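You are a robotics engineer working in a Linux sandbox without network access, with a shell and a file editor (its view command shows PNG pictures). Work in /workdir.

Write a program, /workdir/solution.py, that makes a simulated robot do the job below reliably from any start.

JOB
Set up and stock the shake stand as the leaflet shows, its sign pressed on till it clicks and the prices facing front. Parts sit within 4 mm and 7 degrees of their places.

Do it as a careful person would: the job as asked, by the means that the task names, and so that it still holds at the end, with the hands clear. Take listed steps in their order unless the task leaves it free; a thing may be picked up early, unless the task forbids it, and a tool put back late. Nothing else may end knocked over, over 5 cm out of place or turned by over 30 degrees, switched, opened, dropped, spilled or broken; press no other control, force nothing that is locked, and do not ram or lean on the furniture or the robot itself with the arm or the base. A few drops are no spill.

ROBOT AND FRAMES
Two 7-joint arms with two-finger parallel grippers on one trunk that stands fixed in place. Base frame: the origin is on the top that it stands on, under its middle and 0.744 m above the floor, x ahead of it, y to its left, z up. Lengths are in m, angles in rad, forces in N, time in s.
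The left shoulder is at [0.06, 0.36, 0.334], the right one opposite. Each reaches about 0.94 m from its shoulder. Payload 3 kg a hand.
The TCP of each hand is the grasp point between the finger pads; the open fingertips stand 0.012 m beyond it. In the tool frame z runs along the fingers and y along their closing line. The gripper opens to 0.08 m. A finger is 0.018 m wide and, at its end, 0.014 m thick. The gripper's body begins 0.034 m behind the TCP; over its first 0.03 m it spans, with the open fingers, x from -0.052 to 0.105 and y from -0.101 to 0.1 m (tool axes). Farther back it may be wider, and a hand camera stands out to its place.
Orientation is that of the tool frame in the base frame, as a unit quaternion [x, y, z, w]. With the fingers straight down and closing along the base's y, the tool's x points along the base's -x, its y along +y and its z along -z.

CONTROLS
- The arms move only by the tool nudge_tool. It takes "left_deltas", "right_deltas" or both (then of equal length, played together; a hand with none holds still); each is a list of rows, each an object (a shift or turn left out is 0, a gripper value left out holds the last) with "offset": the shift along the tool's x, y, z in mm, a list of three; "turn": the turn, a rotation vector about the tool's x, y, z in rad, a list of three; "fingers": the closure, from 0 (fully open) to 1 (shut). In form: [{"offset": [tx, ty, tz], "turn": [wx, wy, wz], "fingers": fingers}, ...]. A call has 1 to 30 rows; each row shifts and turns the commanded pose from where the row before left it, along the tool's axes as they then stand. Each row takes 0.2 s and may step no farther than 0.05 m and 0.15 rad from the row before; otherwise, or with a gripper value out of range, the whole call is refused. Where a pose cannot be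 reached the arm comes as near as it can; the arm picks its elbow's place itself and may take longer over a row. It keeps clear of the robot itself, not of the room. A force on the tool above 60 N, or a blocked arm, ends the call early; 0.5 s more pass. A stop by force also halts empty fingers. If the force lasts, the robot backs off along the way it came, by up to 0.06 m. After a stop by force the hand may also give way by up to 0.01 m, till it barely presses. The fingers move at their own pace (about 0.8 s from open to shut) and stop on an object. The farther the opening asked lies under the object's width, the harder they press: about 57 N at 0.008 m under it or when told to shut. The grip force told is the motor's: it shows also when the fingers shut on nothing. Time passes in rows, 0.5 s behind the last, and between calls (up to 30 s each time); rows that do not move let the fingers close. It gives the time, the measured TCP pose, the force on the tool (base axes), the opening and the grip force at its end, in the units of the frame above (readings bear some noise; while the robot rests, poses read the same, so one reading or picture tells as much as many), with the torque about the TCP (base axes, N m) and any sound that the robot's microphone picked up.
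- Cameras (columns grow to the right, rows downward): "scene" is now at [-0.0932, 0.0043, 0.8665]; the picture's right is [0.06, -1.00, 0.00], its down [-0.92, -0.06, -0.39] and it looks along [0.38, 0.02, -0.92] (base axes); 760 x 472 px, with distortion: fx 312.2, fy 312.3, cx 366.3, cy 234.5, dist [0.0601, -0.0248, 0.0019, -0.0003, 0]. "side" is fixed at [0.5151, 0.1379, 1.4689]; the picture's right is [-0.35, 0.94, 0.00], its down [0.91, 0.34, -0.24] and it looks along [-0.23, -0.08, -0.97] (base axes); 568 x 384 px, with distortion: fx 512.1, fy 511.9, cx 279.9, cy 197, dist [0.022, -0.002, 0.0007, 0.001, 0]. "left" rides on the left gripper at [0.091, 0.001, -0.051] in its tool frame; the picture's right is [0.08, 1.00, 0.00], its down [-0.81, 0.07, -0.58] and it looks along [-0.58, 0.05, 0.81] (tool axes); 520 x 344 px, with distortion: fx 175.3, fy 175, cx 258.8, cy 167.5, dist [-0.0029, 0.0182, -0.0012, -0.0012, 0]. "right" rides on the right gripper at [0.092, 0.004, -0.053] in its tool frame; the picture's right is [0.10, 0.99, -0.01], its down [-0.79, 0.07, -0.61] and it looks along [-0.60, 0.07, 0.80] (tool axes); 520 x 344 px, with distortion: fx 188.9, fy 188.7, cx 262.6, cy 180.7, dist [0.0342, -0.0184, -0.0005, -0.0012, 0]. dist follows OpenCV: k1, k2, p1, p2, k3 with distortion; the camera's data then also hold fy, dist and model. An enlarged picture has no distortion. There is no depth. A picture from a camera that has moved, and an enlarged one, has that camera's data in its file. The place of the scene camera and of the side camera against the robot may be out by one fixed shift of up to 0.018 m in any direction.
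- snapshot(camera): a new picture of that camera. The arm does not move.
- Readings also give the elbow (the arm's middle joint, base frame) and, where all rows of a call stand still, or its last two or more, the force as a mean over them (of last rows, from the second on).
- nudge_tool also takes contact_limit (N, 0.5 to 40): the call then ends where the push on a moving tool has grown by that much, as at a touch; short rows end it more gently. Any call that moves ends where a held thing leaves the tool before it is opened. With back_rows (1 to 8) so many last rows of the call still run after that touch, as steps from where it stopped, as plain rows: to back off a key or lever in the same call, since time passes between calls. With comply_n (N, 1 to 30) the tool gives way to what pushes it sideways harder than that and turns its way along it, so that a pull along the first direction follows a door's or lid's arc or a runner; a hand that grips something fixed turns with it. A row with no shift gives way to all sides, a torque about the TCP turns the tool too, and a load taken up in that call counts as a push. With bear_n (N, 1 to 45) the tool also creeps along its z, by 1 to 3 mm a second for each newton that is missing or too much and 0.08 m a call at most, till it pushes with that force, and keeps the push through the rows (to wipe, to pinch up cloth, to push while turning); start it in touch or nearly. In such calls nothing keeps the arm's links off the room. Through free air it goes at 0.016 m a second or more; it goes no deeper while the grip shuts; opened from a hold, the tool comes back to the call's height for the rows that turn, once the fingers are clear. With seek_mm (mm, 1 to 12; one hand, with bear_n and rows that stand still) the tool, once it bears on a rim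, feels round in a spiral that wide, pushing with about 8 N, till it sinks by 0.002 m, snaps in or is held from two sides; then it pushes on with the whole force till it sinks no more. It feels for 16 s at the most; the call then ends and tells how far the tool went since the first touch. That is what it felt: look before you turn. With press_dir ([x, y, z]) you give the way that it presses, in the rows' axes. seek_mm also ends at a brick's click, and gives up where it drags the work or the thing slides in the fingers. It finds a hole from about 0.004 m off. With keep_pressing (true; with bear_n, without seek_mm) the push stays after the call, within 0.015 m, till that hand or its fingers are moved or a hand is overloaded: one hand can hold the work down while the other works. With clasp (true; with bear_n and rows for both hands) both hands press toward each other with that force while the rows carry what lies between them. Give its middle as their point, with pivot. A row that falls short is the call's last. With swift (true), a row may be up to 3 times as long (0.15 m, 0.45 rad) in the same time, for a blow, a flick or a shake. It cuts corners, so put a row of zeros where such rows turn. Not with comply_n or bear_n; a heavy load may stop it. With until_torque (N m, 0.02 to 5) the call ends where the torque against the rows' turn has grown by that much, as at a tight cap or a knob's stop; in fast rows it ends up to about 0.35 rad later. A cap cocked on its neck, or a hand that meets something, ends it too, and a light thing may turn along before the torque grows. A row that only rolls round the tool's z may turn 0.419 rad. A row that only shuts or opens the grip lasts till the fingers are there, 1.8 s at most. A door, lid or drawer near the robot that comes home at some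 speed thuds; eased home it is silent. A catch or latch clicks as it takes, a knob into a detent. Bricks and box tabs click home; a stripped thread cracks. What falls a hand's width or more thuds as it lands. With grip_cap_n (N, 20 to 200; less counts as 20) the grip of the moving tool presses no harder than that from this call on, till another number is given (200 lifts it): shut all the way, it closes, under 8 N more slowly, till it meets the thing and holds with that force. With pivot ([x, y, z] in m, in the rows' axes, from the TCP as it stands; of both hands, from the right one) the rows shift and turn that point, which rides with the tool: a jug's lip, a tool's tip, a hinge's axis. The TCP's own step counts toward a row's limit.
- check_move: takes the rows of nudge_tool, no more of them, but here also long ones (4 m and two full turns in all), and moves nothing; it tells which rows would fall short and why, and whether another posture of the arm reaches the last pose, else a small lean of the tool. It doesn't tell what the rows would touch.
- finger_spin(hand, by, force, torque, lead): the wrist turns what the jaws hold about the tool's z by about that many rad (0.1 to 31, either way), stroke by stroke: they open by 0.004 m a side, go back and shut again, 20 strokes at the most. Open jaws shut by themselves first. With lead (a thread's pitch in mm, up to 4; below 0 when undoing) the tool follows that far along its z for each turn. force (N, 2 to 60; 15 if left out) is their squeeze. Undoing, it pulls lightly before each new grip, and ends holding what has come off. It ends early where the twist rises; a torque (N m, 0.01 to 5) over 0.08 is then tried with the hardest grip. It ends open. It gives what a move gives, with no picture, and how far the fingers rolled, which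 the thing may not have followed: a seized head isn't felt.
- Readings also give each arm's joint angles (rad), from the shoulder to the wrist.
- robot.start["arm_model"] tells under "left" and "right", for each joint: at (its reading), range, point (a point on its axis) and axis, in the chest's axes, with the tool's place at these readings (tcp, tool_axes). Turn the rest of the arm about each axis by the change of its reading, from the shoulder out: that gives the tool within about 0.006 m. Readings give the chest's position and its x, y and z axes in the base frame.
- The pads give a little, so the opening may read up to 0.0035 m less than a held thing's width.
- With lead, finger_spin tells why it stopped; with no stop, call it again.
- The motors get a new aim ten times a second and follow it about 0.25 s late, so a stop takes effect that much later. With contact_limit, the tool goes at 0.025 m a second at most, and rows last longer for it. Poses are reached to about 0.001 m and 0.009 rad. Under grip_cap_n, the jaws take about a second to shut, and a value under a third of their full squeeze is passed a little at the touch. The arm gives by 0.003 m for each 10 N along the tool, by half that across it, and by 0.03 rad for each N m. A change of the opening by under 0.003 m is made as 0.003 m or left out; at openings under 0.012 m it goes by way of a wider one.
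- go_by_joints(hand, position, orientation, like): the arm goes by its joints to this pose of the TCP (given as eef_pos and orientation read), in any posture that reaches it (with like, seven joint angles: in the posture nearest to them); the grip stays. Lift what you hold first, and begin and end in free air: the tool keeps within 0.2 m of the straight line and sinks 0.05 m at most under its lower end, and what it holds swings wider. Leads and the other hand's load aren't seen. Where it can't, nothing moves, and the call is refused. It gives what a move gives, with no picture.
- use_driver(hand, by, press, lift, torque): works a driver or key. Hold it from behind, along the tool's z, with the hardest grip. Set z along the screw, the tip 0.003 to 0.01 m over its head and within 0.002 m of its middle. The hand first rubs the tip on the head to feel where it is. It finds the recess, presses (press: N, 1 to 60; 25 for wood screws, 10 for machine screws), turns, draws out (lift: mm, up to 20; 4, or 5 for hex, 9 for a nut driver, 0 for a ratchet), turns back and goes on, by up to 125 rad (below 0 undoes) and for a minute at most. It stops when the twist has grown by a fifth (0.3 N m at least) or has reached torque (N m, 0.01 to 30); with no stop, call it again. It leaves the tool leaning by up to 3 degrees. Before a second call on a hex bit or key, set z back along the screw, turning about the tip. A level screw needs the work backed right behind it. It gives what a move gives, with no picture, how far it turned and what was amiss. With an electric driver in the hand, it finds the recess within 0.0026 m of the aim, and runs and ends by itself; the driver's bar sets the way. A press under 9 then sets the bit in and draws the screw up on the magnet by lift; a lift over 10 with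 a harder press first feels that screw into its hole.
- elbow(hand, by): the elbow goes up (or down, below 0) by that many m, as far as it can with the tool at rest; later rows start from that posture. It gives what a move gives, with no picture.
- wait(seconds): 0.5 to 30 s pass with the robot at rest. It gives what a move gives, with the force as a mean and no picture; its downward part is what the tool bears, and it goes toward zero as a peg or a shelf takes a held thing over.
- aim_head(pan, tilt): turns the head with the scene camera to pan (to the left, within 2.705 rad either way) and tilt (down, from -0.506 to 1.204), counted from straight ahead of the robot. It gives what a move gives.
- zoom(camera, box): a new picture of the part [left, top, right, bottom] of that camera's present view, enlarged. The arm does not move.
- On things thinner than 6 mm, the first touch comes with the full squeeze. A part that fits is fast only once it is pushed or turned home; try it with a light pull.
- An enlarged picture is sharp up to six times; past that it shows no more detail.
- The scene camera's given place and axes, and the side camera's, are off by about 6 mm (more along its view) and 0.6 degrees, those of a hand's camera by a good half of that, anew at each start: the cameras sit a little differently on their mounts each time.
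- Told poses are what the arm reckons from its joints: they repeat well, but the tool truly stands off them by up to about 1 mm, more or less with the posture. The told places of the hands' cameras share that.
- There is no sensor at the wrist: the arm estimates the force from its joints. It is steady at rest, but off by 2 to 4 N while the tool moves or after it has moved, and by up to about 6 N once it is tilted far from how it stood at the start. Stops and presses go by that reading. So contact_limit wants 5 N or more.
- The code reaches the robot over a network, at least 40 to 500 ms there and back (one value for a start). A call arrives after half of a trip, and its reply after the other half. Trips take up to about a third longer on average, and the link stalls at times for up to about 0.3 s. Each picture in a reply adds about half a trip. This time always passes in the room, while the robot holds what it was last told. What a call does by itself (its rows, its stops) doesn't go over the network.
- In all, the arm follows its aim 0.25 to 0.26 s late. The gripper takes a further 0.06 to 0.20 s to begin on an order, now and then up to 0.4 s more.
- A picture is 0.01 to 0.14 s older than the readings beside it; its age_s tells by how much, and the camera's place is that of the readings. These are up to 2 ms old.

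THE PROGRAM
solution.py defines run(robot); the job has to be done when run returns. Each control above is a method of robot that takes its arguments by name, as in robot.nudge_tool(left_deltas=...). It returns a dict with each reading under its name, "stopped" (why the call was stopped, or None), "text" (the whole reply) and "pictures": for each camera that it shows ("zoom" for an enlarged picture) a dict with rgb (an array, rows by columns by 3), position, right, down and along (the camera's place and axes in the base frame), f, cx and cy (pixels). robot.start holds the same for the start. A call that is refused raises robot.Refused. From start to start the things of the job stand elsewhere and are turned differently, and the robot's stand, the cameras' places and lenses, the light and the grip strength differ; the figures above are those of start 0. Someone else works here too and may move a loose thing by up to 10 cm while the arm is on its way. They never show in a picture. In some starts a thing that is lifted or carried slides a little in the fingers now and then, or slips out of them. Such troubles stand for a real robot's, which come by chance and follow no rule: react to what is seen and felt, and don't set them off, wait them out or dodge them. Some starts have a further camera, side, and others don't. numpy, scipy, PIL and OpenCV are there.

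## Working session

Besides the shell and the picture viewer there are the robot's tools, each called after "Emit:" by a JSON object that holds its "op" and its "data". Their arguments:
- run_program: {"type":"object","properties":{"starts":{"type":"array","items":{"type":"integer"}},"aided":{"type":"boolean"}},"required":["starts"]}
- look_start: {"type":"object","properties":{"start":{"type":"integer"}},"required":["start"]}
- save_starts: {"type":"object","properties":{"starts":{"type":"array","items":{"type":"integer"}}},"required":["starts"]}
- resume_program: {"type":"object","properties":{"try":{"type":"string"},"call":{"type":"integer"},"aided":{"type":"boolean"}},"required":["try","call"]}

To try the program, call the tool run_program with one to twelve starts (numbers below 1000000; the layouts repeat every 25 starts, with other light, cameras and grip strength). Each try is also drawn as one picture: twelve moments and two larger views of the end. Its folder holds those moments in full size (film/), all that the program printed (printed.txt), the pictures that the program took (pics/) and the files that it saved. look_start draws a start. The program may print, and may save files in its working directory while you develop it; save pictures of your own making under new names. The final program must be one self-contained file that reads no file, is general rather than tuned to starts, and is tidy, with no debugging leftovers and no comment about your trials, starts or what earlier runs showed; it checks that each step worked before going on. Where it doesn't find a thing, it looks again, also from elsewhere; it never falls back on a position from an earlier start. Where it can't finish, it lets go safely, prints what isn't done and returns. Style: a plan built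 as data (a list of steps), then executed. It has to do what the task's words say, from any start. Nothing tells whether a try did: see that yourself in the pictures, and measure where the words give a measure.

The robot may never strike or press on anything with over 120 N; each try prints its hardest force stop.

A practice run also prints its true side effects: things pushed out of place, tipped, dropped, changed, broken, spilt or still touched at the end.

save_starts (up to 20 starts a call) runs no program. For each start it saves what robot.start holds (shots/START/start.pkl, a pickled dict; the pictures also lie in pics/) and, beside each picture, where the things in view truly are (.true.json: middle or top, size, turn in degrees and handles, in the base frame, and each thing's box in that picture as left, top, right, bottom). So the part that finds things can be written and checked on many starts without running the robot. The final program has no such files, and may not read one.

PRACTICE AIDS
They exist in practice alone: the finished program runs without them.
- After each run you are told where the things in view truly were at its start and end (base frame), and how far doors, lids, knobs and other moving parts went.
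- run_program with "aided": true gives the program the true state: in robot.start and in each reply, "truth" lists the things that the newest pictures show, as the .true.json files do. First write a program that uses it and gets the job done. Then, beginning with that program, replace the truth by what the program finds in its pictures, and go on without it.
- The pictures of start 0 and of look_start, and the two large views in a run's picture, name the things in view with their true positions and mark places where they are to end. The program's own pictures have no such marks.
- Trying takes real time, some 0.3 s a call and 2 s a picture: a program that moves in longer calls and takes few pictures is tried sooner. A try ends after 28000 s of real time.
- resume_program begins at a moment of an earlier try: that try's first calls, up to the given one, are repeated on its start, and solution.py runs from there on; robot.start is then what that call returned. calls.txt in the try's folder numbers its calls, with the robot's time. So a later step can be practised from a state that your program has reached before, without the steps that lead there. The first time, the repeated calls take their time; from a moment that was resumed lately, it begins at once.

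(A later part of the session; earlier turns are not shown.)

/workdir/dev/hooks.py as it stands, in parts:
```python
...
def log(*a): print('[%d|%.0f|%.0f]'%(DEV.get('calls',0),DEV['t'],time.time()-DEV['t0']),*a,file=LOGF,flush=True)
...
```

Emit:
{"op": "run_program", "data": {"starts": [301,302,305,306,310,319,321,323], "aided": true}}

```text
start 301: the simulator could not run this start; take another

start 302: the program ran to its end; ended at 792 s after 457 calls; force stops 0; side effects: shake berry was dropped, not set down; picture: runs/035_start302/film.png
truly, at the start (base frame, m): stand base middle [0.374, 0.146, 0.014], turned -8.0 degrees; punched back panel middle [0.465, 0.477, 0.071], turned -55.0 degrees; lane divider middle [0.346, 0.558, 0.025], turned 125.0 degrees; lane divider middle [0.502, 0.338, 0.025], turned 125.0 degrees; price ticket middle [0.379, 0.416, 0.017], turned 125.0 degrees; shake bottle middle [0.202, 0.236, 0.052], turned -97.0 degrees; shake bottle middle [0.464, -0.112, 0.052], turned -81.0 degrees; price ticket middle [0.422, 0.355, 0.017], turned 125.0 degrees; shake bottle middle [0.24, -0.074, 0.052], turned -119.0 degrees; shake bottle middle [0.231, -0.258, 0.052], turned -136.0 degrees; price ticket middle [0.336, 0.477, 0.017], turned 125.0 degrees; shake bottle middle [0.354, -0.214, 0.052], turned -113.0 degrees; shake bottle middle [0.432, -0.031, 0.052], turned 145.0 degrees; header sign middle [0.428, 0.451, 0.025], turned 125.0 degrees; stand leaflet middle [0.649, -0.168, 0.122], turned -89.0 degrees; slotted block middle [0.424, 0.448, -0.001], turned -55.0 degrees
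truly, at the end (base frame, m): stand base middle [0.374, 0.146, 0.014], turned -8.0 degrees; punched back panel middle [0.385, 0.215, 0.079], turned -8.0 degrees; lane divider middle [0.345, 0.153, 0.033], turned -8.0 degrees; lane divider middle [0.405, 0.144, 0.033], turned -8.0 degrees; price ticket middle [0.379, 0.416, 0.017], turned 125.0 degrees; shake bottle middle [0.202, 0.236, 0.052], turned -97.0 degrees; shake bottle middle [0.32, 0.183, 0.066], turned -30.0 degrees; price ticket middle [0.422, 0.356, 0.017], turned 125.0 degrees; shake bottle middle [0.199, -0.107, 0.052], turned 163.0 degrees; shake bottle middle [0.231, -0.258, 0.052], turned -136.0 degrees; price ticket middle [0.336, 0.478, 0.017], turned 125.0 degrees; shake bottle middle [0.354, -0.214, 0.052], turned -113.0 degrees; shake bottle middle [0.432, -0.031, 0.052], turned 145.0 degrees; header sign middle [0.385, 0.215, 0.172], turned 172.0 degrees
truly, parts that move: stapler arm turns from 0 (shut) to 9 (open) degrees: -0 at the start, -0 to -0 on the way, -0 at the end
put in the left divider: dropped divider
put in the back middle bottle: dropped bottle

start 305: the program ran to its end; ended at 1118 s after 577 calls; force stops 0; side effects: shake berry was dropped, not set down; picture: runs/035_start305/film.png
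truly, at the start (base frame, m): stand base middle [0.392, -0.178, 0.02], turned 106.0 degrees; punched back panel middle [0.503, 0.143, 0.073], turned -70.0 degrees; lane divider middle [0.416, 0.244, 0.03], turned 110.0 degrees; lane divider middle [0.502, 0.01, 0.03], turned 110.0 degrees; price ticket middle [0.411, 0.109, 0.023], turned 110.0 degrees; shake bottle middle [0.248, -0.358, 0.055], turned 93.0 degrees; shake bottle middle [0.172, -0.616, 0.055], turned -103.0 degrees; price ticket middle [0.435, 0.044, 0.023], turned 110.0 degrees; shake bottle middle [0.293, -0.434, 0.055], turned -85.0 degrees; shake bottle middle [0.347, -0.507, 0.055], turned 24.0 degrees; price ticket middle [0.387, 0.174, 0.023], turned 110.0 degrees; shake bottle middle [0.378, -0.662, 0.055], turned 5.0 degrees; shake bottle middle [0.421, -0.383, 0.055], turned 109.0 degrees; header sign middle [0.463, 0.129, 0.03], turned 110.0 degrees; stand leaflet middle [0.63, -0.555, 0.14], turned -90.0 degrees; slotted block middle [0.459, 0.127, 0.006], turned -70.0 degrees
truly, at the end (base frame, m): stand base middle [0.392, -0.178, 0.02], turned 106.0 degrees; punched back panel middle [0.329, -0.196, 0.08], turned -74.0 degrees; lane divider middle [0.383, -0.152, 0.038], turned 106.0 degrees; lane divider middle [0.398, -0.205, 0.038], turned 106.0 degrees; price ticket middle [0.41, 0.108, 0.023], turned 110.0 degrees; shake bottle middle [0.429, -0.227, 0.068], turned 79.0 degrees; shake bottle middle [0.381, -0.239, 0.068], turned -59.0 degrees; price ticket middle [0.434, 0.043, 0.023], turned 110.0 degrees; shake bottle middle [0.302, -0.431, 0.055], turned -56.0 degrees; shake bottle middle [0.366, -0.184, 0.068], turned 40.0 degrees; price ticket middle [0.386, 0.173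, 0.023], turned 110.0 degrees; shake bottle middle [0.378, -0.662, 0.055], turned 5.0 degrees; shake bottle middle [0.35, -0.132, 0.068], turned -174.0 degrees; header sign middle [0.329, -0.196, 0.167], turned 106.0 degrees; stand leaflet middle [0.63, -0.555, 0.14], turned -90.0 degrees; yellow trigger middle [0.324, 0.548, 0.144], turned to -0.0 degrees (shut 0.0, open 20.0)
truly, parts that move: purple trigger turns from 0 (shut) to 20 (open) degrees: -0 at the start, -0 to -0 on the way, -0 at the end; blue trigger turns from 0 (shut) to 20 (open) degrees: -0 at the start, -0 to -0 on the way, -0 at the end; stapler arm turns from 0 (shut) to 9 (open) degrees: -0 at the start, -0 to -0 on the way, -0 at the end; yellow trigger turns from 0 (shut) to 20 (open) degrees: -0 at the start, -0 to -0 on the way, -0 at the end
press the sign on till it clicks: dropped sign
put in the right divider: dropped divider
put in the front middle bottle: dropped bottle

start 306: the program ran to its end; ended at 967 s after 528 calls; force stops 0; side effects: shake cocoa was dropped, not set down; picture: runs/035_start306/film.png
truly, at the start (base frame, m): stand base middle [0.385, 0.128, 0.016], turned 139.0 degrees; punched back panel middle [0.443, 0.427, 0.075], turned -120.0 degrees; lane divider middle [0.467, 0.573, 0.028], turned 60.0 degrees; lane divider middle [0.328, 0.333, 0.028], turned 60.0 degrees; price ticket middle [0.349, 0.482, 0.019], turned 60.0 degrees; shake bottle middle [0.367, -0.073, 0.055], turned -141.0 degrees; shake bottle middle [0.233, -0.083, 0.055], turned 93.0 degrees; price ticket middle [0.31, 0.415, 0.019], turned 60.0 degrees; shake bottle middle [0.425, -0.181, 0.055], turned 32.0 degrees; shake bottle middle [0.24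, -0.205, 0.055], turned 83.0 degrees; price ticket middle [0.387, 0.548, 0.019], turned 60.0 degrees; shake bottle middle [0.352, -0.308, 0.055], turned -177.0 degrees; shake bottle middle [0.178, 0.121, 0.055], turned -164.0 degrees; header sign middle [0.402, 0.451, 0.028], turned 60.0 degrees; stand leaflet middle [0.598, -0.243, 0.119], turned -99.0 degrees; slotted block middle [0.398, 0.453, 0.001], turned -120.0 degrees
truly, at the end (base frame, m): stand base middle [0.385, 0.128, 0.016], turned 139.0 degrees; punched back panel middle [0.337, 0.073, 0.083], turned 139.0 degrees; lane divider middle [0.36, 0.147, 0.036], turned 139.0 degrees; lane divider middle [0.407, 0.106, 0.036], turned 139.0 degrees; price ticket middle [0.348, 0.482, 0.019], turned 60.0 degrees; shake bottle middle [0.367, -0.073, 0.055], turned -141.0 degrees; shake bottle middle [0.413, 0.065, 0.07], turned 112.0 degrees; price ticket middle [0.309, 0.416, 0.019], turned 60.0 degrees; shake bottle middle [0.365, 0.105, 0.07], turned 51.0 degrees; shake bottle middle [0.24, -0.205, 0.055], turned 83.0 degrees; price ticket middle [0.385, 0.549, 0.02], turned 60.0 degrees; shake bottle middle [0.319, 0.148, 0.07], turned 142.0 degrees; shake bottle middle [0.178, 0.121, 0.055], turned -164.0 degrees; header sign middle [0.337, 0.073, 0.18], turned -41.0 degrees; stand leaflet middle [0.598, -0.243, 0.119], turned -99.0 degrees
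truly, parts that move: stapler arm turns from 0 (shut) to 9 (open) degrees: -0 at the start, -0 to -0 on the way, -0 at the end
press the sign on till it clicks: dropped sign
put in the right divider: dropped divider
put in the front left bottle: dropped bottle

start 310: the program ran to its end; ended at 1174 s after 657 calls; force stops 1, the hardest at 60 N; side effects: none; picture: runs/035_start310/film.png
truly, at the start (base frame, m): stand base middle [0.321, 0.131, 0.02], turned 97.0 degrees; punched back panel middle [0.338, 0.414, 0.078], turned -95.0 degrees; lane divider middle [0.299, 0.556, 0.031], turned 85.0 degrees; lane divider middle [0.273, 0.281, 0.031], turned 85.0 degrees; price ticket middle [0.23, 0.424, 0.023], turned 85.0 degrees; shake bottle middle [0.376, -0.053, 0.059], turned 16.0 degrees; shake bottle middle [0.242, -0.142, 0.059], turned 35.0 degrees; price ticket middle [0.223, 0.347, 0.023], turned 85.0 degrees; shake bottle middle [0.452, -0.352, 0.059], turned -126.0 degrees; shake bottle middle [0.175, -0.264, 0.059], turned 146.0 degrees; price ticket middle [0.237, 0.501, 0.023], turned 85.0 degrees; shake bottle middle [0.491, -0.147, 0.059], turned 155.0 degrees; shake bottle middle [0.273, -0.056, 0.059], turned 138.0 degrees; header sign middle [0.291, 0.418, 0.031], turned 85.0 degrees; stand leaflet middle [0.656, -0.22, 0.12], turned -86.0 degrees
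truly, at the end (base frame, m): stand base middle [0.321, 0.131, 0.02], turned 97.0 degrees; punched back panel middle [0.248, 0.122, 0.086], turned 97.0 degrees; lane divider middle [0.322, 0.1, 0.039], turned 98.0 degrees; lane divider middle [0.315, 0.16, 0.039], turned 98.0 degrees; price ticket middle [0.231, 0.425, 0.023], turned 85.0 degrees; shake bottle middle [0.337, -0.054, 0.059], turned 80.0 degrees; shake bottle middle [0.242, -0.142, 0.059], turned 35.0 degrees; price ticket middle [0.224, 0.349, 0.023], turned 85.0 degrees; shake bottle middle [0.452, -0.352, 0.059], turned -126.0 degrees; shake bottle middle [0.175, -0.264, 0.059], turned 146.0 degrees; price ticket middle [0.238, 0.502, 0.023], turned 85.0 degrees; shake bottle middle [0.491, -0.147, 0.059], turned 155.0 degrees; shake bottle middle [0.271, -0.056, 0.059], turned 138.0 degrees; header sign middle [0.248, 0.122, 0.183], turned -82.0 degrees; stand leaflet middle [0.656, -0.22, 0.12], turned -86.0 degrees
press the sign on till it clicks: dropped sign
solution.py:3012: RuntimeWarning: invalid value encountered in arccos
  return '%s %s w%.0f at%s tilt%.0f->%s%s %s c%.1f'%(m.part.kind,m.hand,g.width/MM,rnd(g.pose[:3,3]/MM,0),np.degrees(np.arccos(-tk[2,2])),st,'' if m.spot.support else '(T)',P(t)[0],m.cost)
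press the sign on till it clicks: the left arm was stopped: stopped (left hand): the held thing left the tool; the commanded pose is now the measured one
press the sign on till it clicks: the fingers did not get the sign
put in the right divider: dropped divider
put in the back left bottle: dropped bottle

start 319: the program ran to its end; ended at 1643 s after 876 calls; force stops 0; side effects: none; picture: runs/035_start319/film.png
truly, at the start (base frame, m): stand base middle [0.352, 0.154, 0.013], turned -80.0 degrees; punched back panel middle [0.401, 0.459, 0.067], turned -97.0 degrees; lane divider middle [0.37, 0.592, 0.023], turned 83.0 degrees; lane divider middle [0.337, 0.338, 0.023], turned 83.0 degrees; price ticket middle [0.302, 0.472, 0.016], turned 83.0 degrees; shake bottle middle [0.139, 0.147, 0.049], turned -131.0 degrees; shake bottle middle [0.299, -0.117, 0.049], turned 64.0 degrees; price ticket middle [0.293, 0.401, 0.016], turned 83.0 degrees; shake bottle middle [0.169, -0.026, 0.049], turned 157.0 degrees; shake bottle middle [0.358, -0.216, 0.049], turned 161.0 degrees; price ticket middle [0.311, 0.542, 0.016], turned 83.0 degrees; shake bottle middle [0.155, 0.044, 0.049], turned -75.0 degrees; shake bottle middle [0.397, -0.051, 0.049], turned -173.0 degrees; header sign middle [0.358, 0.464, 0.023], turned 83.0 degrees; stand leaflet middle [0.54, -0.227, 0.129], turned -97.0 degrees; calculator middle [0.588, 0.542, -0.001], turned -128.0 degrees
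truly, at the end (base frame, m): stand base middle [0.352, 0.154, 0.013], turned -80.0 degrees; punched back panel middle [0.418, 0.165, 0.074], turned -80.0 degrees; lane divider middle [0.35, 0.182, 0.031], turned 100.0 degrees; lane divider middle [0.336, 0.298, -0.009], turned -9.0 degrees; price ticket middle [0.303, 0.474, 0.016], turned 82.0 degrees; shake bottle middle [0.139, 0.147, 0.049], turned -131.0 degrees; shake bottle middle [0.299, -0.117, 0.049], turned 64.0 degrees; price ticket middle [0.293, 0.404, 0.016], turned 82.0 degrees; shake bottle middle [0.169, -0.026, 0.049], turned 157.0 degrees; shake bottle middle [0.358, -0.216, 0.049], turned 161.0 degrees; price ticket middle [0.312, 0.545, 0.016], turned 82.0 degrees; shake bottle middle [0.155, 0.044, 0.049], turned -75.0 degrees; shake bottle middle [0.397, -0.051, 0.049], turned -173.0 degrees; header sign middle [0.418, 0.165, 0.163], turned 100.0 degrees; blue-collared spray head middle [0.558, 0.843, 0.089], turned -97.0 degrees
truly, parts that move: stapler arm turns from 0 (shut) to 9 (open) degrees: -0 at the start, -0 to -0 on the way, -0 at the end
press the sign on till it clicks: dropped sign
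press the sign on till it clicks: the sign slipped out of the fingers
press the sign on till it clicks: the left arm was stopped: stopped (left hand): the held thing left the tool; the commanded pose is now the measured one
put in the right divider: dropped divider
put in the right divider: the left arm has no free way
put in the right divider: no hand can pick up the divider that fell
put in the right divider: no hand can pick up the divider that fell
put in the right divider: no hand can pick up the divider that fell
put in the right divider: no hand can pick up the divider that fell
put in the right divider: no hand can pick up the divider that fell
put in the right divider: no hand can pick up the divider that fell
put in the right divider: no hand can pick up the divider that fell
put in the right divider: no hand can pick up the divider that fell
put in the right divider: no hand can pick up the divider that fell
put in the right divider: no hand can pick up the divider that fell
Not done: put in the right divider; put in the back left bottle; put in the back middle bottle; put in the back right bottle; put in the front left bottle; put in the front middle bottle; put in the front right bottle; put in the middle ticket; put in the left ticket; put in the right ticket; check the stand; take the hands clear.
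VERDICT worst 317.9 right divider [-0.7, 56.8, 0.3] 0 0 back left bottle [27.8, -240.1, -13.0] 0 0 back middle bottle [209.2, -18.7, -13.0] 0 0

start 321: the program ran to its end; ended at 994 s after 541 calls; force stops 0; side effects: shake berry was dropped, not set down; picture: runs/035_start321/film.png
truly, at the start (base frame, m): stand base middle [0.24, -0.214, 0.019], turned 87.0 degrees; punched back panel middle [0.503, 0.02, 0.072], turned -115.0 degrees; lane divider middle [0.513, 0.155, 0.029], turned 65.0 degrees; lane divider middle [0.407, -0.074, 0.029], turned 65.0 degrees; price ticket middle [0.413, 0.062, 0.021], turned 65.0 degrees; shake bottle middle [0.362, -0.48, 0.054], turned 86.0 degrees; shake bottle middle [0.422, -0.582, 0.054], turned 162.0 degrees; price ticket middle [0.384, -0.002, 0.021], turned 65.0 degrees; shake bottle middle [0.281, -0.488, 0.054], turned 9.0 degrees; shake bottle middle [0.173, -0.674, 0.054], turned 0.0 degrees; price ticket middle [0.443, 0.126, 0.021], turned 65.0 degrees; shake bottle middle [0.275, -0.679, 0.054], turned 83.0 degrees; shake bottle middle [0.429, -0.379, 0.054], turned 117.0 degrees; header sign middle [0.464, 0.038, 0.029], turned 65.0 degrees; stand leaflet middle [0.609, -0.552, 0.136], turned -95.0 degrees; slotted block middle [0.46, 0.04, 0.005], turned -115.0 degrees
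truly, at the end (base frame, m): stand base middle [0.24, -0.214, 0.019], turned 87.0 degrees; punched back panel middle [0.174, -0.211, 0.079], turned -93.0 degrees; lane divider middle [0.24, -0.185, 0.036], turned 87.0 degrees; lane divider middle [0.237, -0.242, 0.036], turned 87.0 degrees; price ticket middle [0.413, 0.061, 0.021], turned 65.0 degrees; shake bottle middle [0.211, -0.267, 0.067], turned 56.0 degrees; shake bottle middle [0.262, -0.269, 0.067], turned -141.0 degrees; price ticket middle [0.384, -0.002, 0.021], turned 65.0 degrees; shake bottle middle [0.213, -0.212, 0.067], turned 36.0 degrees; shake bottle middle [0.183, -0.64, 0.054], turned 30.0 degrees; price ticket middle [0.443, 0.125, 0.021], turned 65.0 degrees; shake bottle middle [0.215, -0.156, 0.067], turned 141.0 degrees; shake bottle middle [0.429, -0.379, 0.054], turned 117.0 degrees; header sign middle [0.174, -0.211, 0.168], turned 87.0 degrees; yellow trigger middle [0.349, 0.535, 0.142], turned to -0.0 degrees (shut 0.0, open 20.0); yellow-collared spray head middle [0.348, 0.506, 0.095], turned -93.0 degrees
truly, parts that move: yellow trigger turns from 0 (shut) to 20 (open) degrees: -0 at the start, -0 to -0 on the way, -0 at the end; stapler arm turns from 0 (shut) to 9 (open) degrees: -0 at the start, -0 to -0 on the way, -0 at the end; blue trigger turns from 0 (shut) to 20 (open) degrees: -0 at the start, -0 to -0 on the way, -0 at the end
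put in the right divider: dropped divider
solution.py:3012: RuntimeWarning: invalid value encountered in arccos
  return '%s %s w%.0f at%s tilt%.0f->%s%s %s c%.1f'%(m.part.kind,m.hand,g.width/MM,rnd(g.pose[:3,3]/MM,0),np.degrees(np.arccos(-tk[2,2])),st,'' if m.spot.support else '(T)',P(t)[0],m.cost)
put in the right divider: the divider slipped out of the fingers
put in the front middle bottle: dropped bottle

start 323: the program ran to its end; ended at 1042 s after 526 calls; force stops 0; side effects: none; picture: runs/035_start323/film.png
truly, at the start (base frame, m): stand base middle [0.472, -0.032, 0.017], turned -162.0 degrees; punched back panel middle [0.3, 0.248, 0.077], turned -88.0 degrees; lane divider middle [0.241, 0.388, 0.029], turned 92.0 degrees; lane divider middle [0.252, 0.104, 0.029], turned 92.0 degrees; price ticket middle [0.189, 0.243, 0.021], turned 92.0 degrees; shake bottle middle [0.44, -0.447, 0.057], turned 65.0 degrees; shake bottle middle [0.349, -0.21, 0.057], turned -27.0 degrees; price ticket middle [0.192, 0.165, 0.021], turned -88.0 degrees; shake bottle middle [0.403, -0.551, 0.057], turned 23.0 degrees; shake bottle middle [0.243, -0.327, 0.057], turned -98.0 degrees; price ticket middle [0.186, 0.322, 0.021], turned 92.0 degrees; shake bottle middle [0.211, -0.19, 0.057], turned -6.0 degrees; shake bottle middle [0.403, -0.357, 0.057], turned 117.0 degrees; header sign middle [0.252, 0.246, 0.029], turned 92.0 degrees; stand leaflet middle [0.666, -0.41, 0.128], turned -85.0 degrees; slotted block middle [0.247, 0.246, 0.002], turned -88.0 degrees
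truly, at the end (base frame, m): stand base middle [0.472, -0.032, 0.017], turned -162.0 degrees; punched back panel middle [0.495, -0.103, 0.086], turned -162.0 degrees; lane divider middle [0.443, -0.045, 0.037], turned -162.0 degrees; lane divider middle [0.503, -0.025, 0.037], turned -162.0 degrees; price ticket middle [0.19, 0.245, 0.021], turned 92.0 degrees; shake bottle middle [0.458, -0.454, 0.057], turned 31.0 degrees; shake bottle middle [0.543, -0.043, 0.072], turned -99.0 degrees; price ticket middle [0.193, 0.166, 0.021], turned -88.0 degrees; shake bottle middle [0.403, -0.551, 0.057], turned 23.0 degrees; shake bottle middle [0.482, -0.064, 0.072], turned -49.0 degrees; price ticket middle [0.187, 0.324, 0.021], turned 92.0 degrees; shake bottle middle [0.42, -0.08, 0.072], turned 12.0 degrees; shake bottle middle [0.403, -0.357, 0.057], turned 117.0 degrees; header sign middle [0.495, -0.103, 0.185], turned -162.0 degrees; stand leaflet middle [0.666, -0.41, 0.128], turned -85.0 degrees; yellow-collared spray head middle [0.248, 0.639, 0.091], turned -84.0 degrees
truly, parts that move: orange trigger turns from 0 (shut) to 20 (open) degrees: -0 at the start, -0 to -0 on the way, -0 at the end; purple trigger turns from 0 (shut) to 20 (open) degrees: -0 at the start, -0 to -0 on the way, -0 at the end; yellow trigger turns from 0 (shut) to 20 (open) degrees: -0 at the start, -0 to -0 on the way, -0 at the end; stapler arm turns from 0 (shut) to 9 (open) degrees: -0 at the start, -0 to -0 on the way, -0 at the end
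press the sign on till it clicks: dropped sign
put in the left divider: dropped divider
put in the front left bottle: dropped bottle
```

```bash
cd /workdir; tail -12 runs/035_start302/log.txt | cut -c1-200; cat > dev/rec.sh <<'EOF'
#!/bin/sh
# log lines of recoveries
for r in "$@"; do echo "## $r"; awk '/PRINT/{on=1} /=====/{on=0} on' $r/log.txt | grep -v "sits -> False -\|measure panel\|measure sign \[\]\|fit_support\|LOCATE.*True\|measure base.*True\|measure rack.*True\|measure bottle \[.*,.*,.*,.*True\|] bring$\|sits -> True\|shift_to" | sed 's/^\[\([0-9]*\)|[0-9]*|[0-9]*\] */\1 /; s/, /,/g' | cut -c1-${W:-150}; done
EOF
chmod +x dev/rec.sh; dev/rec.sh runs/035_start310 runs/035_start319 | head -150
```

```text
       ~~~~~~^^^^^^^^^^^^
  File "solution.py", line 1844, in find
    if self.examine(part, places[0], guesses):
       ~~~~~~~~~~~~^^^^^^^^^^^^^^^^^^^^^^^^^^
  File "solution.py", line 2959, in g
    if after: log(name,'->',*after(r,*a,**k))
                             ~~~~~^^^^^^^^^^
  File "solution.py", line 3016, in <lambda>
    wrap(Search,'examine',None,lambda r,s,p,*a:['EXAMINE',r,p.kind,rnd(s.scene.middle(p)/MM,0),rnd(p.pose[2,:3],2),'askew'*p.askew,'home'*bool(p.support),true_error(p,s.scene.scale)])
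                                                                                                                   ~~~~~~~^~~~~~~~
TypeError: can't multiply sequence by non-int of type 'numpy.bool'

## runs/035_start310
126 PRINT press the sign on till it clicks: dropped sign
147 ODD POSTURE left [0.051,0.106,0.377,1.936,0.208,1.669,0.4] [-0.079,-0.071,-0.04,2.29,-0.07,1.531,-0.092] [-0.211,-0.072,0.094,2.29,-0.063,1.532,-0
149 fits -> sign [32,33,34,35] ['0.76 [280.0,406.0,17.0] t96','0.68 [295.0,401.0,52.0] t51','0.57 [288.0,366.0,17.0] t50']
161 fits -> sign [39,41,43] ['0.90 [278.0,406.0,17.0] t94','0.90 [277.0,406.0,17.0] t94','0.90 [277.0,406.0,16.0] t94']
161 examine -> EXAMINE True sign [278.0,406.0,17.0] [-0.0,1.0,-0.07] askew  TRUE [-0.5,1.5,0.4] yaw 0.5 tilt 94
161 slide SLIDE sign left w0 at[0.0,22.0,26.0] tilt45->flat(T) [447.0,408.0,18.0] c0.6 [140.0,0.0]
167 ! nudge_tool stopped in row 5 (left hand): touch None
183 fits -> sign [45,47,49] ['0.90 [397.0,404.0,-2.0] t94','0.86 [398.0,404.0,4.0] t75','0.62 [398.0,403.0,15.0] t60']
183 examine -> EXAMINE True sign [397.0,404.0,-2.0] [-0.0,1.0,-0.06] askew  TRUE [-0.6,1.3,1.0] yaw 0.2 tilt 94
183 slide SLIDE sign left w0 at[-0.0,19.0,29.0] tiltnan->flat(T) [467.0,402.0,-0.0] c0.4 [40.0,0.0]
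189 ! nudge_tool stopped in row 4 (left hand): touch None
205 fits -> sign [51,53,55] ['0.91 [435.0,404.0,-1.0] t95','0.91 [435.0,404.0,-1.0] t94','0.51 [456.0,407.0,11.0] t17']
205 examine -> EXAMINE True sign [435.0,404.0,-1.0] [-0.0,1.0,-0.08] askew  TRUE [0.3,0.2,0.7] yaw 0.6 tilt 94
205 bring RIGHTING sign left w60 at[1.0,-17.0,31.0] tilt20->end [295.0,448.0,95.0] c1.1
208 measure sign [56] True 0.96/0.96 moved [-0.1,0.6,-0.1] [-0.3,0.1,0.4] TRUE [0.3,-0.6,0.9] yaw 0.5 tilt 94
211 ! nudge_tool stopped in row 5 (left hand): touch None
212 grasp -> 0.0582 0.0595 65.9
216 REFUSED go_by_joints was refused: it found no way there; nothing moved left [-0.262,-0.29,0.024,2.749,0.545,0.784,0.864] [0.009,0.008,-0.079,2.371
217 ODD POSTURE left [-0.262,-0.29,0.024,2.749,0.545,0.784,0.864] [-0.127,-0.141,-0.028,2.56,0.186,1.38,-1.202] [-0.115,-0.236,-0.098,2.676,0.375,1.11
217 ! go_by_joints stopped (left hand): the held thing left the tool None
217 PRINT press the sign on till it clicks: the left arm was stopped: stopped (left hand): the held thing left the tool; the commanded pose is now the
237 ODD POSTURE left [0.056,0.106,0.37,1.936,0.209,1.669,0.4] [-0.073,-0.071,-0.045,2.289,-0.071,1.531,-0.092] [-0.209,-0.07,0.087,2.292,-0.061,1.531,
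251 fits -> sign [64,66,68] ['0.85 [407.0,427.0,11.0] t94','0.50 [396.0,428.0,13.0] t94','0.38 [428.0,423.0,8.0] t94']
251 examine -> EXAMINE True sign [407.0,427.0,11.0] [-0.13,0.99,-0.07] askew  TRUE [-0.6,0.7,-0.2] yaw 0.2 tilt 93
251 bring RIGHTING sign left w60 at[1.0,-17.0,31.0] tilt13->end [295.0,448.0,95.0] c1.1
252 ODD POSTURE left [0.019,0.127,0.182,2.232,-0.319,1.237,0.449] [0.377,0.048,-0.302,2.884,1.122,-0.034,1.917] [0.18,0.044,-0.11,2.89,1.094,-0.045,1.
254 measure sign [69] True 0.95/0.95 moved [0.2,0.3,-0.4] [0.7,0.0,-0.4] TRUE [-0.8,0.7,0.2] yaw 0.2 tilt 93
258 grasp -> 0.0588 0.0595 64.9
261 REFUSED go_by_joints was refused: it found no way there; nothing moved left [0.176,0.04,-0.115,2.913,0.97,-0.063,2.053] [0.011,-0.008,-0.083,2.392
262 REFUSED go_by_joints was refused: it found no way there; nothing moved left [0.176,0.04,-0.115,2.913,0.97,-0.063,2.053] [0.093,0.016,-0.099,2.652,
263 REFUSED go_by_joints was refused: it found no way there; nothing moved left [0.176,0.04,-0.115,2.913,0.97,-0.063,2.053] [0.135,0.028,-0.107,2.783,
269 measure_hold HOLD
274 measure sign [71] True 0.96/0.96 moved [1.0,-0.2,-0.2] [0.8,-0.6,-0.1] TRUE [0.2,0.5,1.3] yaw 29.4 tilt 90
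274 measure sign [70,71] True 0.91/0.77 moved [-0.3,0.1,-0.1] [0.1,0.6,0.0] TRUE [0.2,0.5,1.4] yaw -27.4 tilt 90
279 sink -> True left [-0.1,-0.3,0.0] open 0.0588 F [-0.7,0.4,-1.0]
294 fits -> sign [74,76,78] ['0.83 [292.0,418.0,95.0] t90','0.45 [297.0,466.0,25.0] t8','0.42 [297.0,464.0,62.0] t9']
294 examine -> EXAMINE True sign [292.0,418.0,95.0] [-1.0,0.0,-0.0] askew  TRUE [-1.2,-0.6,0.9] yaw 16.5 tilt 90
294 bring RIGHTING sign right w4 at[79.0,0.0,49.0] tilt75->up [291.0,418.0,1.0] c5.4
301 measure sign [79] True 1.00/1.00 moved [-2.5,1.5,2.5] [-1.3,2.7,-2.9] TRUE [1.6,-12.6,-0.8] yaw -43.3 tilt 90
303 ! nudge_tool stopped in row 8 (right hand): touch None
305 PRINT press the sign on till it clicks: the fingers did not get the sign
325 ODD POSTURE left [0.045,0.103,0.38,1.939,0.209,1.669,0.396] [-0.08,-0.073,-0.038,2.292,-0.07,1.531,-0.092] [-0.215,-0.07,0.099,2.29,-0.065,1.532,-
339 fits -> sign [87,89,91] ['0.93 [282.0,418.0,95.0] t91','0.92 [282.0,418.0,95.0] t91','0.49 [294.0,415.0,51.0] t7']
339 examine -> EXAMINE True sign [282.0,418.0,95.0] [-0.99,0.12,-0.01] askew  TRUE [-0.5,-0.9,0.3] yaw -2.1 tilt 90
339 bring RIGHTING sign left w60 at[1.0,-17.0,31.0] tilt63->end [295.0,448.0,95.0] c0.3
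343 measure sign [92] True 0.97/0.86 moved [-0.0,-1.9,0.5] [-1.5,-0.4,0.0] TRUE [-0.2,0.3,-0.2] yaw 1.7 tilt 90
347 grasp -> 0.0588 0.0595 65.8
351 measure_hold HOLD
356 measure sign [94] True 0.97/0.91 moved [0.8,-1.3,-0.2] [-0.6,-1.1,-0.4] TRUE [0.3,0.2,0.9] yaw 1.7 tilt 90
356 measure sign [93,94] True 0.90/0.81 moved [-0.7,-0.0,-0.0] [-0.2,0.7,0.0] TRUE [0.5,0.1,0.9] yaw -12.2 tilt 90
361 sink -> True left [0.4,-0.2,0.2] open 0.0588 F [-0.5,0.5,-1.3]
376 fits -> sign [97,99,101] ['0.84 [293.0,418.0,95.0] t90','0.40 [296.0,457.0,43.0] t3','0.38 [296.0,420.0,40.0] t8']
376 examine -> EXAMINE True sign [293.0,418.0,95.0] [-1.0,0.0,0.0] askew  TRUE [-1.0,-0.2,1.0] yaw -14.5 tilt 90
376 bring RIGHTING sign left w4 at[79.0,0.0,49.0] tilt75->up [293.0,418.0,1.0] c6.3
379 measure sign [102] True 0.92/0.77 moved [-0.2,-0.3,0.6] [-1.3,0.9,-0.3] TRUE [-1.2,-0.6,0.3] yaw -24.7 tilt 90
382 grasp -> 0.0042 0.0041 65.4
386 REFUSED go_by_joints was refused: it found no way there; nothing moved left [1.283,-0.215,-0.909,2.442,-0.237,1.611,-2.491] [1.316,0.598,-1.721,2.
389 measure_hold HOLD
395 measure sign [104] False 0.42/0.40 moved [-2.9,0.0,-0.9] [-0.1,0.3,0.3] TRUE [-0.5,0.6,19.6] yaw -0.4 tilt 14
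395 measure sign [103,104] False 0.53/0.47 moved [-1.0,0.1,-1.1] [-0.0,0.3,-0.1] TRUE [-0.5,0.6,19.6] yaw -0.4 tilt 14
402 ! nudge_tool stopped in row 5 (left hand): the force on the tool passed its limit at 60 N (the readings are from after the stop) None
403 ! nudge_tool stopped in row 2 (left hand): touch None
403 sink -> True left [0.3,0.0,3.3] open 0.0042 F [0.1,-0.4,0.5]
405 next_move -> left sign None cost 1.83 grip 0.05 direct
414 measure sign [107] True 0.90/0.73 moved [-0.1,-0.1,0.2] [-0.1,0.0,0.0] TRUE [0.9,-0.9,6.2] yaw 0.7 tilt 4
417 grasp -> 0.0036 0.0041 65.4
420 REFUSED go_by_joints was refused: it found no way there; nothing moved left [0.003,0.096,0.098,2.751,2.578,-0.353,-1.037] [0.628,-0.241,-0.142,2.7
421 REFUSED go_by_joints was refused: it found no way there; nothing moved left [0.003,0.096,0.098,2.751,2.578,-0.353,-1.037] [0.316,-0.073,-0.022,2.7
427 measure sign [108] True 0.77/0.57 moved [0.2,-0.5,-0.2] [-0.0,-0.4,-0.1] TRUE [-0.2,-0.1,6.6] yaw 0.6 tilt 4
430 ! nudge_tool stopped in row 4 (left hand): touch None
431 sink -> True left [-0.0,0.1,0.2] open 0.0042 F [0.3,-1.9,1.0]
432 ! nudge_tool  snap
446 measure sign [110,112] True 0.95/0.94 moved [0.1,0.2,-0.3] [0.1,-0.0,0.0] TRUE [-0.2,-0.3,1.3] yaw 0.6 tilt 0
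484 PRINT put in the right divider: dropped divider
507 fits -> divider [121,122,123,124] ['0.99 [292.0,277.0,16.0] t90','0.56 [313.0,283.0,15.0] t90','0.51 [317.0,166.0,53.0] t14']
519 fits -> divider [128,130,132] ['1.00 [292.0,278.0,15.0] t90','1.00 [292.0,277.0,15.0] t90','0.51 [300.0,279.0,15.0] t90']
519 examine -> EXAMINE True divider [292.0,278.0,15.0] [-0.0,1.0,0.01] askew  TRUE [0.1,0.1,0.6] yaw -23.1 tilt 90
519 bring RIGHTING divider left w60 at[-45.0,18.0,31.0] tilt50->end [350.0,468.0,62.0] c3.4
522 measure divider [133] True 1.00/1.00 moved [0.3,-0.7,-0.4] [-0.1,0.0,0.3] TRUE [-0.2,0.7,0.9] yaw -23.1 tilt 90
525 ! nudge_tool stopped in row 6 (left hand): touch None
526 grasp -> 0.058 0.0595 66.1
532 measure_hold HOLD
538 measure divider [135] True 1.00/1.00 moved [0.1,-1.2,-0.1] [0.5,0.1,-3.4] TRUE [0.5,-0.2,0.5] yaw 2.4 tilt 90
538 measure divider [134,135] True 0.98/0.96 moved [0.7,-0.2,0.4] [-0.2,-0.4,0.0] TRUE [0.1,-0.2,0.1] yaw -5.1 tilt 90
546 sink -> True left [-0.3,-0.3,0.0] open 0.058 F [-0.3,-0.4,0.3]
560 fits -> divider [138,140,142] ['0.90 [347.0,441.0,62.0] t90','0.90 [347.0,441.0,62.0] t90','0.51 [344.0,409.0,42.0] t2']
560 examine -> EXAMINE True divider [347.0,441.0,62.0] [-1.0,0.0,0.0] askew  TRUE [-0.7,-0.5,0.9] yaw 9.5 tilt 90
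560 bring RIGHTING divider left w3 at[-2.0,0.0,49.0] tilt60->up [300.0,558.0,1.0] c0.8
564 measure divider [143] True 1.00/1.00 moved [0.4,-0.4,-0.3] [0.1,1.1,-0.1] TRUE [-1.7,-0.0,1.1] yaw 3.3 tilt 90
567 grasp -> 0.0031 0.0031 65.4
571 REFUSED go_by_joints was refused: it found no way there; nothing moved left [0.286,-0.515,0.073,2.951,-1.028,1.319,-0.707] [-0.391,-0.306,-0.13,2.
575 measure_hold HOLD
581 measure divider [145] True 0.92/0.84 moved [-0.5,-0.5,2.2] [0.0,-1.4,-0.0] TRUE [0.0,0.3,-1.4] yaw 0.4 tilt 1
581 measure divider [144,145] True 0.95/0.87 moved [-0.0,-0.3,-0.1] [0.1,0.0,0.0] TRUE [0.0,0.7,-1.4] yaw 0.3 tilt 1
587 ! nudge_tool stopped in row 5 (left hand): touch None
587 sink -> True left [-0.4,-0.5,0.6] open 0.0031 F [0.4,1.6,1.3]
589 next_move -> left divider None cost 1.29 grip 0.45 direct
594 measure divider [148] True 1.00/1.00 moved [0.8,-0.2,0.0] [0.1,0.0,0.1] TRUE [-0.1,0.0,0.4] yaw 0.5 tilt 0
597 grasp -> 0.0031 0.0031 65.8
604 measure divider [149] True 0.98/0.99 moved [1.5,-0.3,-0.1] [0.1,0.0,0.0] TRUE [-1.0,-0.2,0.3] yaw -0.1 tilt 0
607 sink -> True left [-0.5,0.7,-0.6] open 0.0031 F [-3.2,0.4,0.7]
610 measure divider [151] True 1.00/1.00 moved [-0.5,0.2,0.0] [0.1,0.0,-0.0] TRUE [-0.5,0.4,-0.2] yaw 0.7 tilt 0
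623 PRINT put in the back left bottle: dropped bottle
645 hunt -> bottle [('0.56',336.0,-56.0),('0.38',663.0,-585.0),('0.30',408.0,-686.0)]
645 fits -> bottle [153,154,155,156] ['0.91 [336.0,-53.0,58.0] t2','0.48 [333.0,-48.0,44.0] t27','0.45 [297.0,73.0,76.0] t6']
657 fits -> bottle [160,162,164] ['0.90 [337.0,-55.0,59.0] t0','0.89 [337.0,-55.0,59.0] t0','0.55 [333.0,-50.0,81.0] t171']
657 CRASH Traceback (most recent call last):
  File "solution.py",line 3025,in run
    _run(robot);verdict(robot)
    ~~~~^^^^^^^
  File "solution.py",line 2898,in run
    if not carry_out(job,step):
           ~~~~~~~~~^^^^^^^^^^^
  File "solution.py",line 2958,in g
    r=f(*a,**k)
  File "solution.py",line 2887,in carry_out
    job.recover()
    ~~~~~~~~~~~^^
  File "solution.py",line 2815,in recover
    self.search.look_again()
    ~~~~~~~~~~~~~~~~~~~~~~^^
  File "solution.py",line 1823,in look_again
    self.find_lost()
    ~~~~~~~~~~~~~~^^
  File "solution.py",line 1831,in find_lost
    self.survey.seek(f"the {part.kind}",self.find,part)
    ~~~~~~~~~~~~~~~~^^^^^^^^^^^^^^^^^^^^^^^^^^^^^^^^^^^^^
  File "solution.py",line 1590,in seek
    if finder(*arguments):
       ~~~~~~^^^^^^^^^^^^
  File "solution.py",line 1844,in find
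    if self.examine(part,places[0],guesses):
       ~~~~~~~~~~~~^^^^^^^^^^^^^^^^^^^^^^^^^^
  File "solution.py",line 2959,in g
    if after: log(name,'->',*after(r,*a,**k))
                             ~~~~~^^^^^^^^^^
  File "solution.py",line 3016,in <lambda>
    wrap(Search,'examine',None,lambda r,s,p,*a:['EXAMINE',r,p.kind,rnd(s.scene.middle(p)/MM,0),rnd(p.pose[2,:3],2),'askew'*p.askew,'home'*bool(p.suppo
                                                                                                                   ~~~~~~~^~~~~~~~
TypeError: can't multiply sequence by non-int of type 'numpy.bool'

## runs/035_start319
128 PRINT press the sign on till it clicks: dropped sign
150 fits -> sign [32,33,34,35] ['0.64 [348.0,468.0,5.0] t83','0.54 [348.0,453.0,8.0] t65','0.52 [374.0,459.0,21.0] t176']
150 examine -> EXAMINE False sign [357.0,467.0,-905.0] [-0.02,-0.08,1.0]   TRUE [-12.2,-87.3,912.3] yaw 9.6 tilt 94
151 ODD POSTURE left [-0.253,-0.141,0.103,2.32,-0.093,1.384,0.452] [0.085,-0.102,0.027,2.086,0.393,1.507,1.655] [-0.04,-0.103,0.148,2.086,0.4,1.511,1.
162 fits -> sign [39,41,43] ['0.67 [425.0,175.0,23.0] t4','0.57 [416.0,168.0,50.0] t178','0.51 [422.0,168.0,11.0] t1']
162 examine -> EXAMINE False sign [357.0,467.0,-905.0] [-0.02,-0.08,1.0]   TRUE [-12.2,-87.3,912.3] yaw 9.6 tilt 94
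177 fits -> sign [32,33,34,35,44,45,46,47] ['0.54 [371.0,465.0,9.0] t173','0.54 [349.0,470.0,2.0] t75','0.48 [412.0,175.0,163.0] t168']
```

```bash
cd /workdir; sed -i "s/'askew'\*p.askew/'askew'*bool(p.askew)/; s/np.arccos(-tk\[2,2\])/np.arccos(min(1,-tk[2,2]))/" dev/hooks.py; cat > dev/rec.sh <<'EOF'
#!/bin/sh
# log lines of recoveries
for r in "$@"; do echo "## $r"; awk '/PRINT/{on=1} /=====/{on=0} on; /CRASH/{exit}' $r/log.txt | grep "PRINT\|EXAMINE\|RIGHTING\|SLIDE\|ORIENT\|CRASH\|False\|passed its\|grasp\|thud\|$X" | grep -v "sits -> False -\|measure panel \[\]\|measure sign \[\]\|LOCATE.*True" | sed 's/^\[\([0-9]*\)|[0-9]*|[0-9]*\] */\1 /; s/, /,/g; s/\.0\([],]\)/\1/g; s/examine -> //; s/bring //; s/PRINT [^:]*:/P:/' | uniq -f1 | cut -c1-${W:-130}; done
EOF
export X=zzz; dev/rec.sh runs/035_start319 runs/035_start302 runs/035_start305 runs/035_start306 runs/035_start321 runs/035_start323
```

```text
## runs/035_start319
128 P: dropped sign
150 EXAMINE False sign [357,467,-905] [-0.02,-0.08,1]   TRUE [-12.2,-87.3,912.3] yaw 9.6 tilt 94
190 EXAMINE True sign [346,468,10] [-0,1,-0.06] askew  TRUE [0,0.9,-0.2] yaw -0.2 tilt 94
190 RIGHTING sign left w55 at[-28,16,26] tilt11->end [355,437,82] c2.8
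197 grasp -> 0.0537 0.0549 43.1
198 P: the sign slipped out of the fingers
234 EXAMINE True sign [338,470,10] [-0,1,-0.06] askew  TRUE [0.4,0.7,-0] yaw -0.4 tilt 94
234 RIGHTING sign left w55 at[29,-17,26] tilt20->end [362,492,82] c2.4
242 grasp -> 0.0537 0.0549 42.9
245 P: the left arm was stopped: stopped (left hand): the held thing left the tool; the commanded pose is now the measured one
267 locate -> LOCATE rack False ([354,465,-10],-97)
282 EXAMINE False sign [355,454,-828] [0.99,-0.14,-0]   TRUE [871,-73.9,177.2] yaw -6.5 tilt 92
294 EXAMINE True sign [341,268,44] [0.15,0.99,0.02] askew  TRUE [-0.5,0.3,0.3] yaw 0.1 tilt 92
294 RIGHTING sign left w55 at[7,18,26] tilt42->end [369,544,82] c4.1
303 grasp -> 0.0543 0.0549 43.0
347 EXAMINE True sign [369,568,65] [0.53,-0.02,0.85] askew  TRUE [-0.2,0,0.2] yaw 0.0 tilt 32
347 RIGHTING sign left w4 at[1,0,31] tilt47->up [358,465,-5] c0.8
354 grasp -> 0.0037 0.0038 42.6
379 sink -> False left [0.3,-0.2,7] open 0.0037 F [1.6,0.6,1.1]
382 sink -> False left [-0.4,-0.2,6] open 0.0037 F [0.7,-0.5,4.1]
385 sink -> False left [0.4,0.8,5.9] open 0.0037 F [1.2,-0.9,1]
400 grasp -> 0.0037 0.0038 43.2
461 P: dropped divider
496 EXAMINE True divider [314,307,2] [0.07,0.96,-0.27] askew  TRUE [-0.2,0.4,0] yaw -13.0 tilt 106
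496 slide SLIDE divider left w0 at[1,21,25] tilt25->flat(T) [346,313,9] c1.1 [35,-20]
520 EXAMINE True divider [336,298,-9] [-0,1,0.01] askew  TRUE [-0.4,-0.2,0.2] yaw -1.6 tilt 90
520 slide SLIDE divider left w0 at[-0,18,28] tilt0->flat(T) [300,325,-9] c1.2 [-40,0]
524 P: the left arm has no free way
558 EXAMINE True divider [336,298,-9] [0,1,0.01] askew  TRUE [-0.2,-0.1,0.1] yaw -1.6 tilt 90
558 P: no hand can pick up the divider that fell
593 EXAMINE True divider [336,298,-9] [0,1,0] askew  TRUE [-0.3,-0.2,0] yaw -1.6 tilt 90
593 P: no hand can pick up the divider that fell
628 EXAMINE True divider [336,298,-9] [0,1,-0] askew  TRUE [-0.4,-0.1,0] yaw -1.6 tilt 90
628 P: no hand can pick up the divider that fell
663 EXAMINE True divider [336,298,-9] [0,1,0] askew  TRUE [-0.3,-0.2,0.1] yaw -1.6 tilt 90
663 P: no hand can pick up the divider that fell
698 EXAMINE True divider [336,298,-9] [0,1,0] askew  TRUE [-0.3,-0.3,0.1] yaw -1.6 tilt 90
698 P: no hand can pick up the divider that fell
733 EXAMINE True divider [336,298,-9] [0,1,0.01] askew  TRUE [-0.4,-0.2,0.1] yaw -1.6 tilt 90
733 P: no hand can pick up the divider that fell
768 EXAMINE True divider [336,298,-9] [0.01,1,-0] askew  TRUE [-0.4,-0.1,0] yaw -1.6 tilt 90
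768 P: no hand can pick up the divider that fell
803 EXAMINE True divider [336,298,-9] [0,1,0.01] askew  TRUE [-0.3,-0.4,-0.1] yaw -1.6 tilt 90
803 P: no hand can pick up the divider that fell
838 EXAMINE True divider [336,298,-8] [0,1,0.01] askew  TRUE [-0.4,-0.5,0.1] yaw -1.6 tilt 90
838 P: no hand can pick up the divider that fell
873 EXAMINE True divider [336,298,-9] [0,1,0.01] askew  TRUE [-0.3,0,0.1] yaw -1.6 tilt 90
873 P: no hand can pick up the divider that fell
875 P: put in the right divider; put in the back left bottle; put in the back middle bottle; put in the back right bottle; put in 
875 PRINT VERDICT worst 317.9 right divider [-0.7,56.8,0.3] 0 0 back left bottle [27.8,-240.1,-13] 0 0 back middle bottle [209.2,-
## runs/035_start302
153 P: dropped divider
187 EXAMINE True divider [472,320,10] [0,1,0.01] askew  TRUE [-0.3,-0.8,0.9] yaw -8.8 tilt 90
187 RIGHTING divider left w58 at[22,-18,29] tilt40->end [478,321,55] c2.0
195 grasp -> 0.0562 0.0575 53.9
229 EXAMINE False divider [501,338,-945] [-1,0,0]   TRUE [-1001,6.6,0.6] yaw -0.1 tilt 90
296 EXAMINE True divider [498,343,56] [-0.99,-0.11,0] askew  TRUE [-0.4,0.6,1.1] yaw -1.7 tilt 90
296 RIGHTING divider left w3 at[-46,0,31] tilt60->up [501,338,-4] c2.3
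303 grasp -> 0.003 0.0030 54.6
331 grasp -> 0.003 0.0030 54.0
420 P: dropped bottle
457 CRASH Traceback (most recent call last):
## runs/035_start305
127 P: dropped sign
164 EXAMINE True sign [443,117,41] [0,-0,1] askew  TRUE [0.2,0.1,0.8] yaw -0.6 tilt 0
164 RIGHTING sign left w4 at[-0,0,30] tilt0->up [462,128,3] c0.5
174 grasp -> 0.0038 0.0037 64.8
200 grasp -> 0.0038 0.0037 64.9
263 P: dropped divider
304 EXAMINE True divider [401,287,-1] [-0.01,1,-0] askew  TRUE [1.4,0.8,-0.9] yaw 11.4 tilt 90
304 slide SLIDE divider left w0 at[-0,18,27] tilt0->flat(T) [392,352,-1] c0.1 [0,40]
326 EXAMINE True divider [401,326,-0] [0,1,-0.01] askew  TRUE [1.1,0.3,-0.4] yaw 11.2 tilt 90
326 RIGHTING divider left w54 at[-1,-18,25] tilt20->end [389,233,58] c0.8
334 grasp -> 0.052 0.0536 64.9
359 sink -> False left [0.3,-0.2,10.2] open 0.052 F [1.2,0.9,-2.3]
377 EXAMINE True divider [410,246,58] [-0.99,-0.11,-0] askew  TRUE [-0.6,0.3,1.1] yaw 2.0 tilt 90
377 RIGHTING divider left w3 at[-2,0,43] tilt60->up [414,241,3] c1.4
384 grasp -> 0.0027 0.0028 64.7
414 grasp -> 0.0027 0.0028 65.1
543 P: dropped bottle
577 CRASH Traceback (most recent call last):
## runs/035_start306
112 P: dropped sign
149 EXAMINE True sign [497,362,-4] [-0,1,-0.08] askew  TRUE [-1.2,0.3,0.3] yaw -0.3 tilt 94
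149 RIGHTING sign left w59 at[1,-17,30] tilt20->end [416,478,92] c1.0
157 grasp -> 0.0586 0.0595 25.0
190 EXAMINE True sign [402,452,92] [-1,0,0] askew  TRUE [0.1,0.2,0.6] yaw -7.0 tilt 90
190 RIGHTING sign right w4 at[43,0,49] tilt60->up [401,452,-3] c1.2
199 grasp -> 0.004 0.0041 25.5
228 grasp -> 0.004 0.0041 25.2
287 P: dropped divider
322 EXAMINE True divider [453,553,12] [0,1,0.01] askew  TRUE [0.5,-0.3,0.2] yaw 37.6 tilt 90
322 RIGHTING divider left w59 at[1,18,30] tilt20->end [440,589,59] c1.3
329 grasp -> 0.0583 0.0595 24.7
363 EXAMINE True divider [470,579,59] [-0.99,-0.11,-0.01] askew  TRUE [-0.1,-0.5,1.1] yaw 4.7 tilt 90
363 RIGHTING divider left w3 at[-2,0,49] tilt61->up [467,574,-3] c1.4
370 grasp -> 0.0031 0.0031 24.9
398 grasp -> 0.0031 0.0031 25.0
492 P: dropped bottle
528 CRASH Traceback (most recent call last):
## runs/035_start321
191 P: dropped divider
228 EXAMINE True divider [533,193,-2] [-0,1,0.01] askew  TRUE [1.2,0.4,-1] yaw 42.2 tilt 90
228 slide SLIDE divider left w0 at[-0,18,27] tiltnan->flat(T) [542,203,-3] c0.1 [20,35]
253 EXAMINE True divider [553,227,-2] [-0.01,1,-0] askew  TRUE [0.1,0.5,-0.2] yaw 27.3 tilt 90
253 RIGHTING divider left w54 at[-1,-18,25] tilt20->end [490,167,58] c1.0
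261 grasp -> 0.0532 0.0542 23.7
296 EXAMINE True divider [512,154,58] [-1,0.03,-0.01] askew  TRUE [-0.4,-0.4,-0.1] yaw -11.9 tilt 90
296 RIGHTING divider right w3 at[45,0,43] tilt30->up [514,155,1] c1.3
306 grasp -> 0.0028 0.0028 24.3
308 P: the divider slipped out of the fingers
343 EXAMINE True divider [532,141,58] [-0.99,0.12,0] askew  TRUE [0.1,-0.2,-0.8] yaw 0.1 tilt 90
343 RIGHTING divider right w3 at[45,0,43] tilt31->up [514,155,1] c1.7
349 grasp -> 0.0028 0.0028 24.2
380 grasp -> 0.0028 0.0028 23.7
507 P: dropped bottle
541 CRASH Traceback (most recent call last):
## runs/035_start323
126 P: dropped sign
160 EXAMINE True sign [295,219,41] [-0,-0,1] askew  TRUE [0.1,-0.5,1] yaw -0.6 tilt 0
160 RIGHTING sign right w4 at[1,0,37] tilt15->up [251,246,-1] c0.4
170 grasp -> 0.0042 0.0042 29.0
200 grasp -> 0.0042 0.0042 28.8
236 P: dropped divider
270 EXAMINE True divider [279,129,13] [-0,1,-0.01] askew  TRUE [-0.2,0.2,0.2] yaw 1.3 tilt 90
270 RIGHTING divider left w61 at[-2,-18,32] tilt30->end [223,104,62] c1.1
278 grasp -> 0.0599 0.0608 29.1
307 EXAMINE True divider [254,99,61] [-0.99,0.11,-0.01] askew  TRUE [0.4,0.4,-0.2] yaw -3.7 tilt 90
307 RIGHTING divider left w3 at[-1,0,35] tilt75->up [253,106,-1] c0.4
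314 grasp -> 0.0031 0.0031 29.5
352 grasp -> 0.0031 0.0031 29.4
491 P: dropped bottle
526 CRASH Traceback (most recent call last):
```

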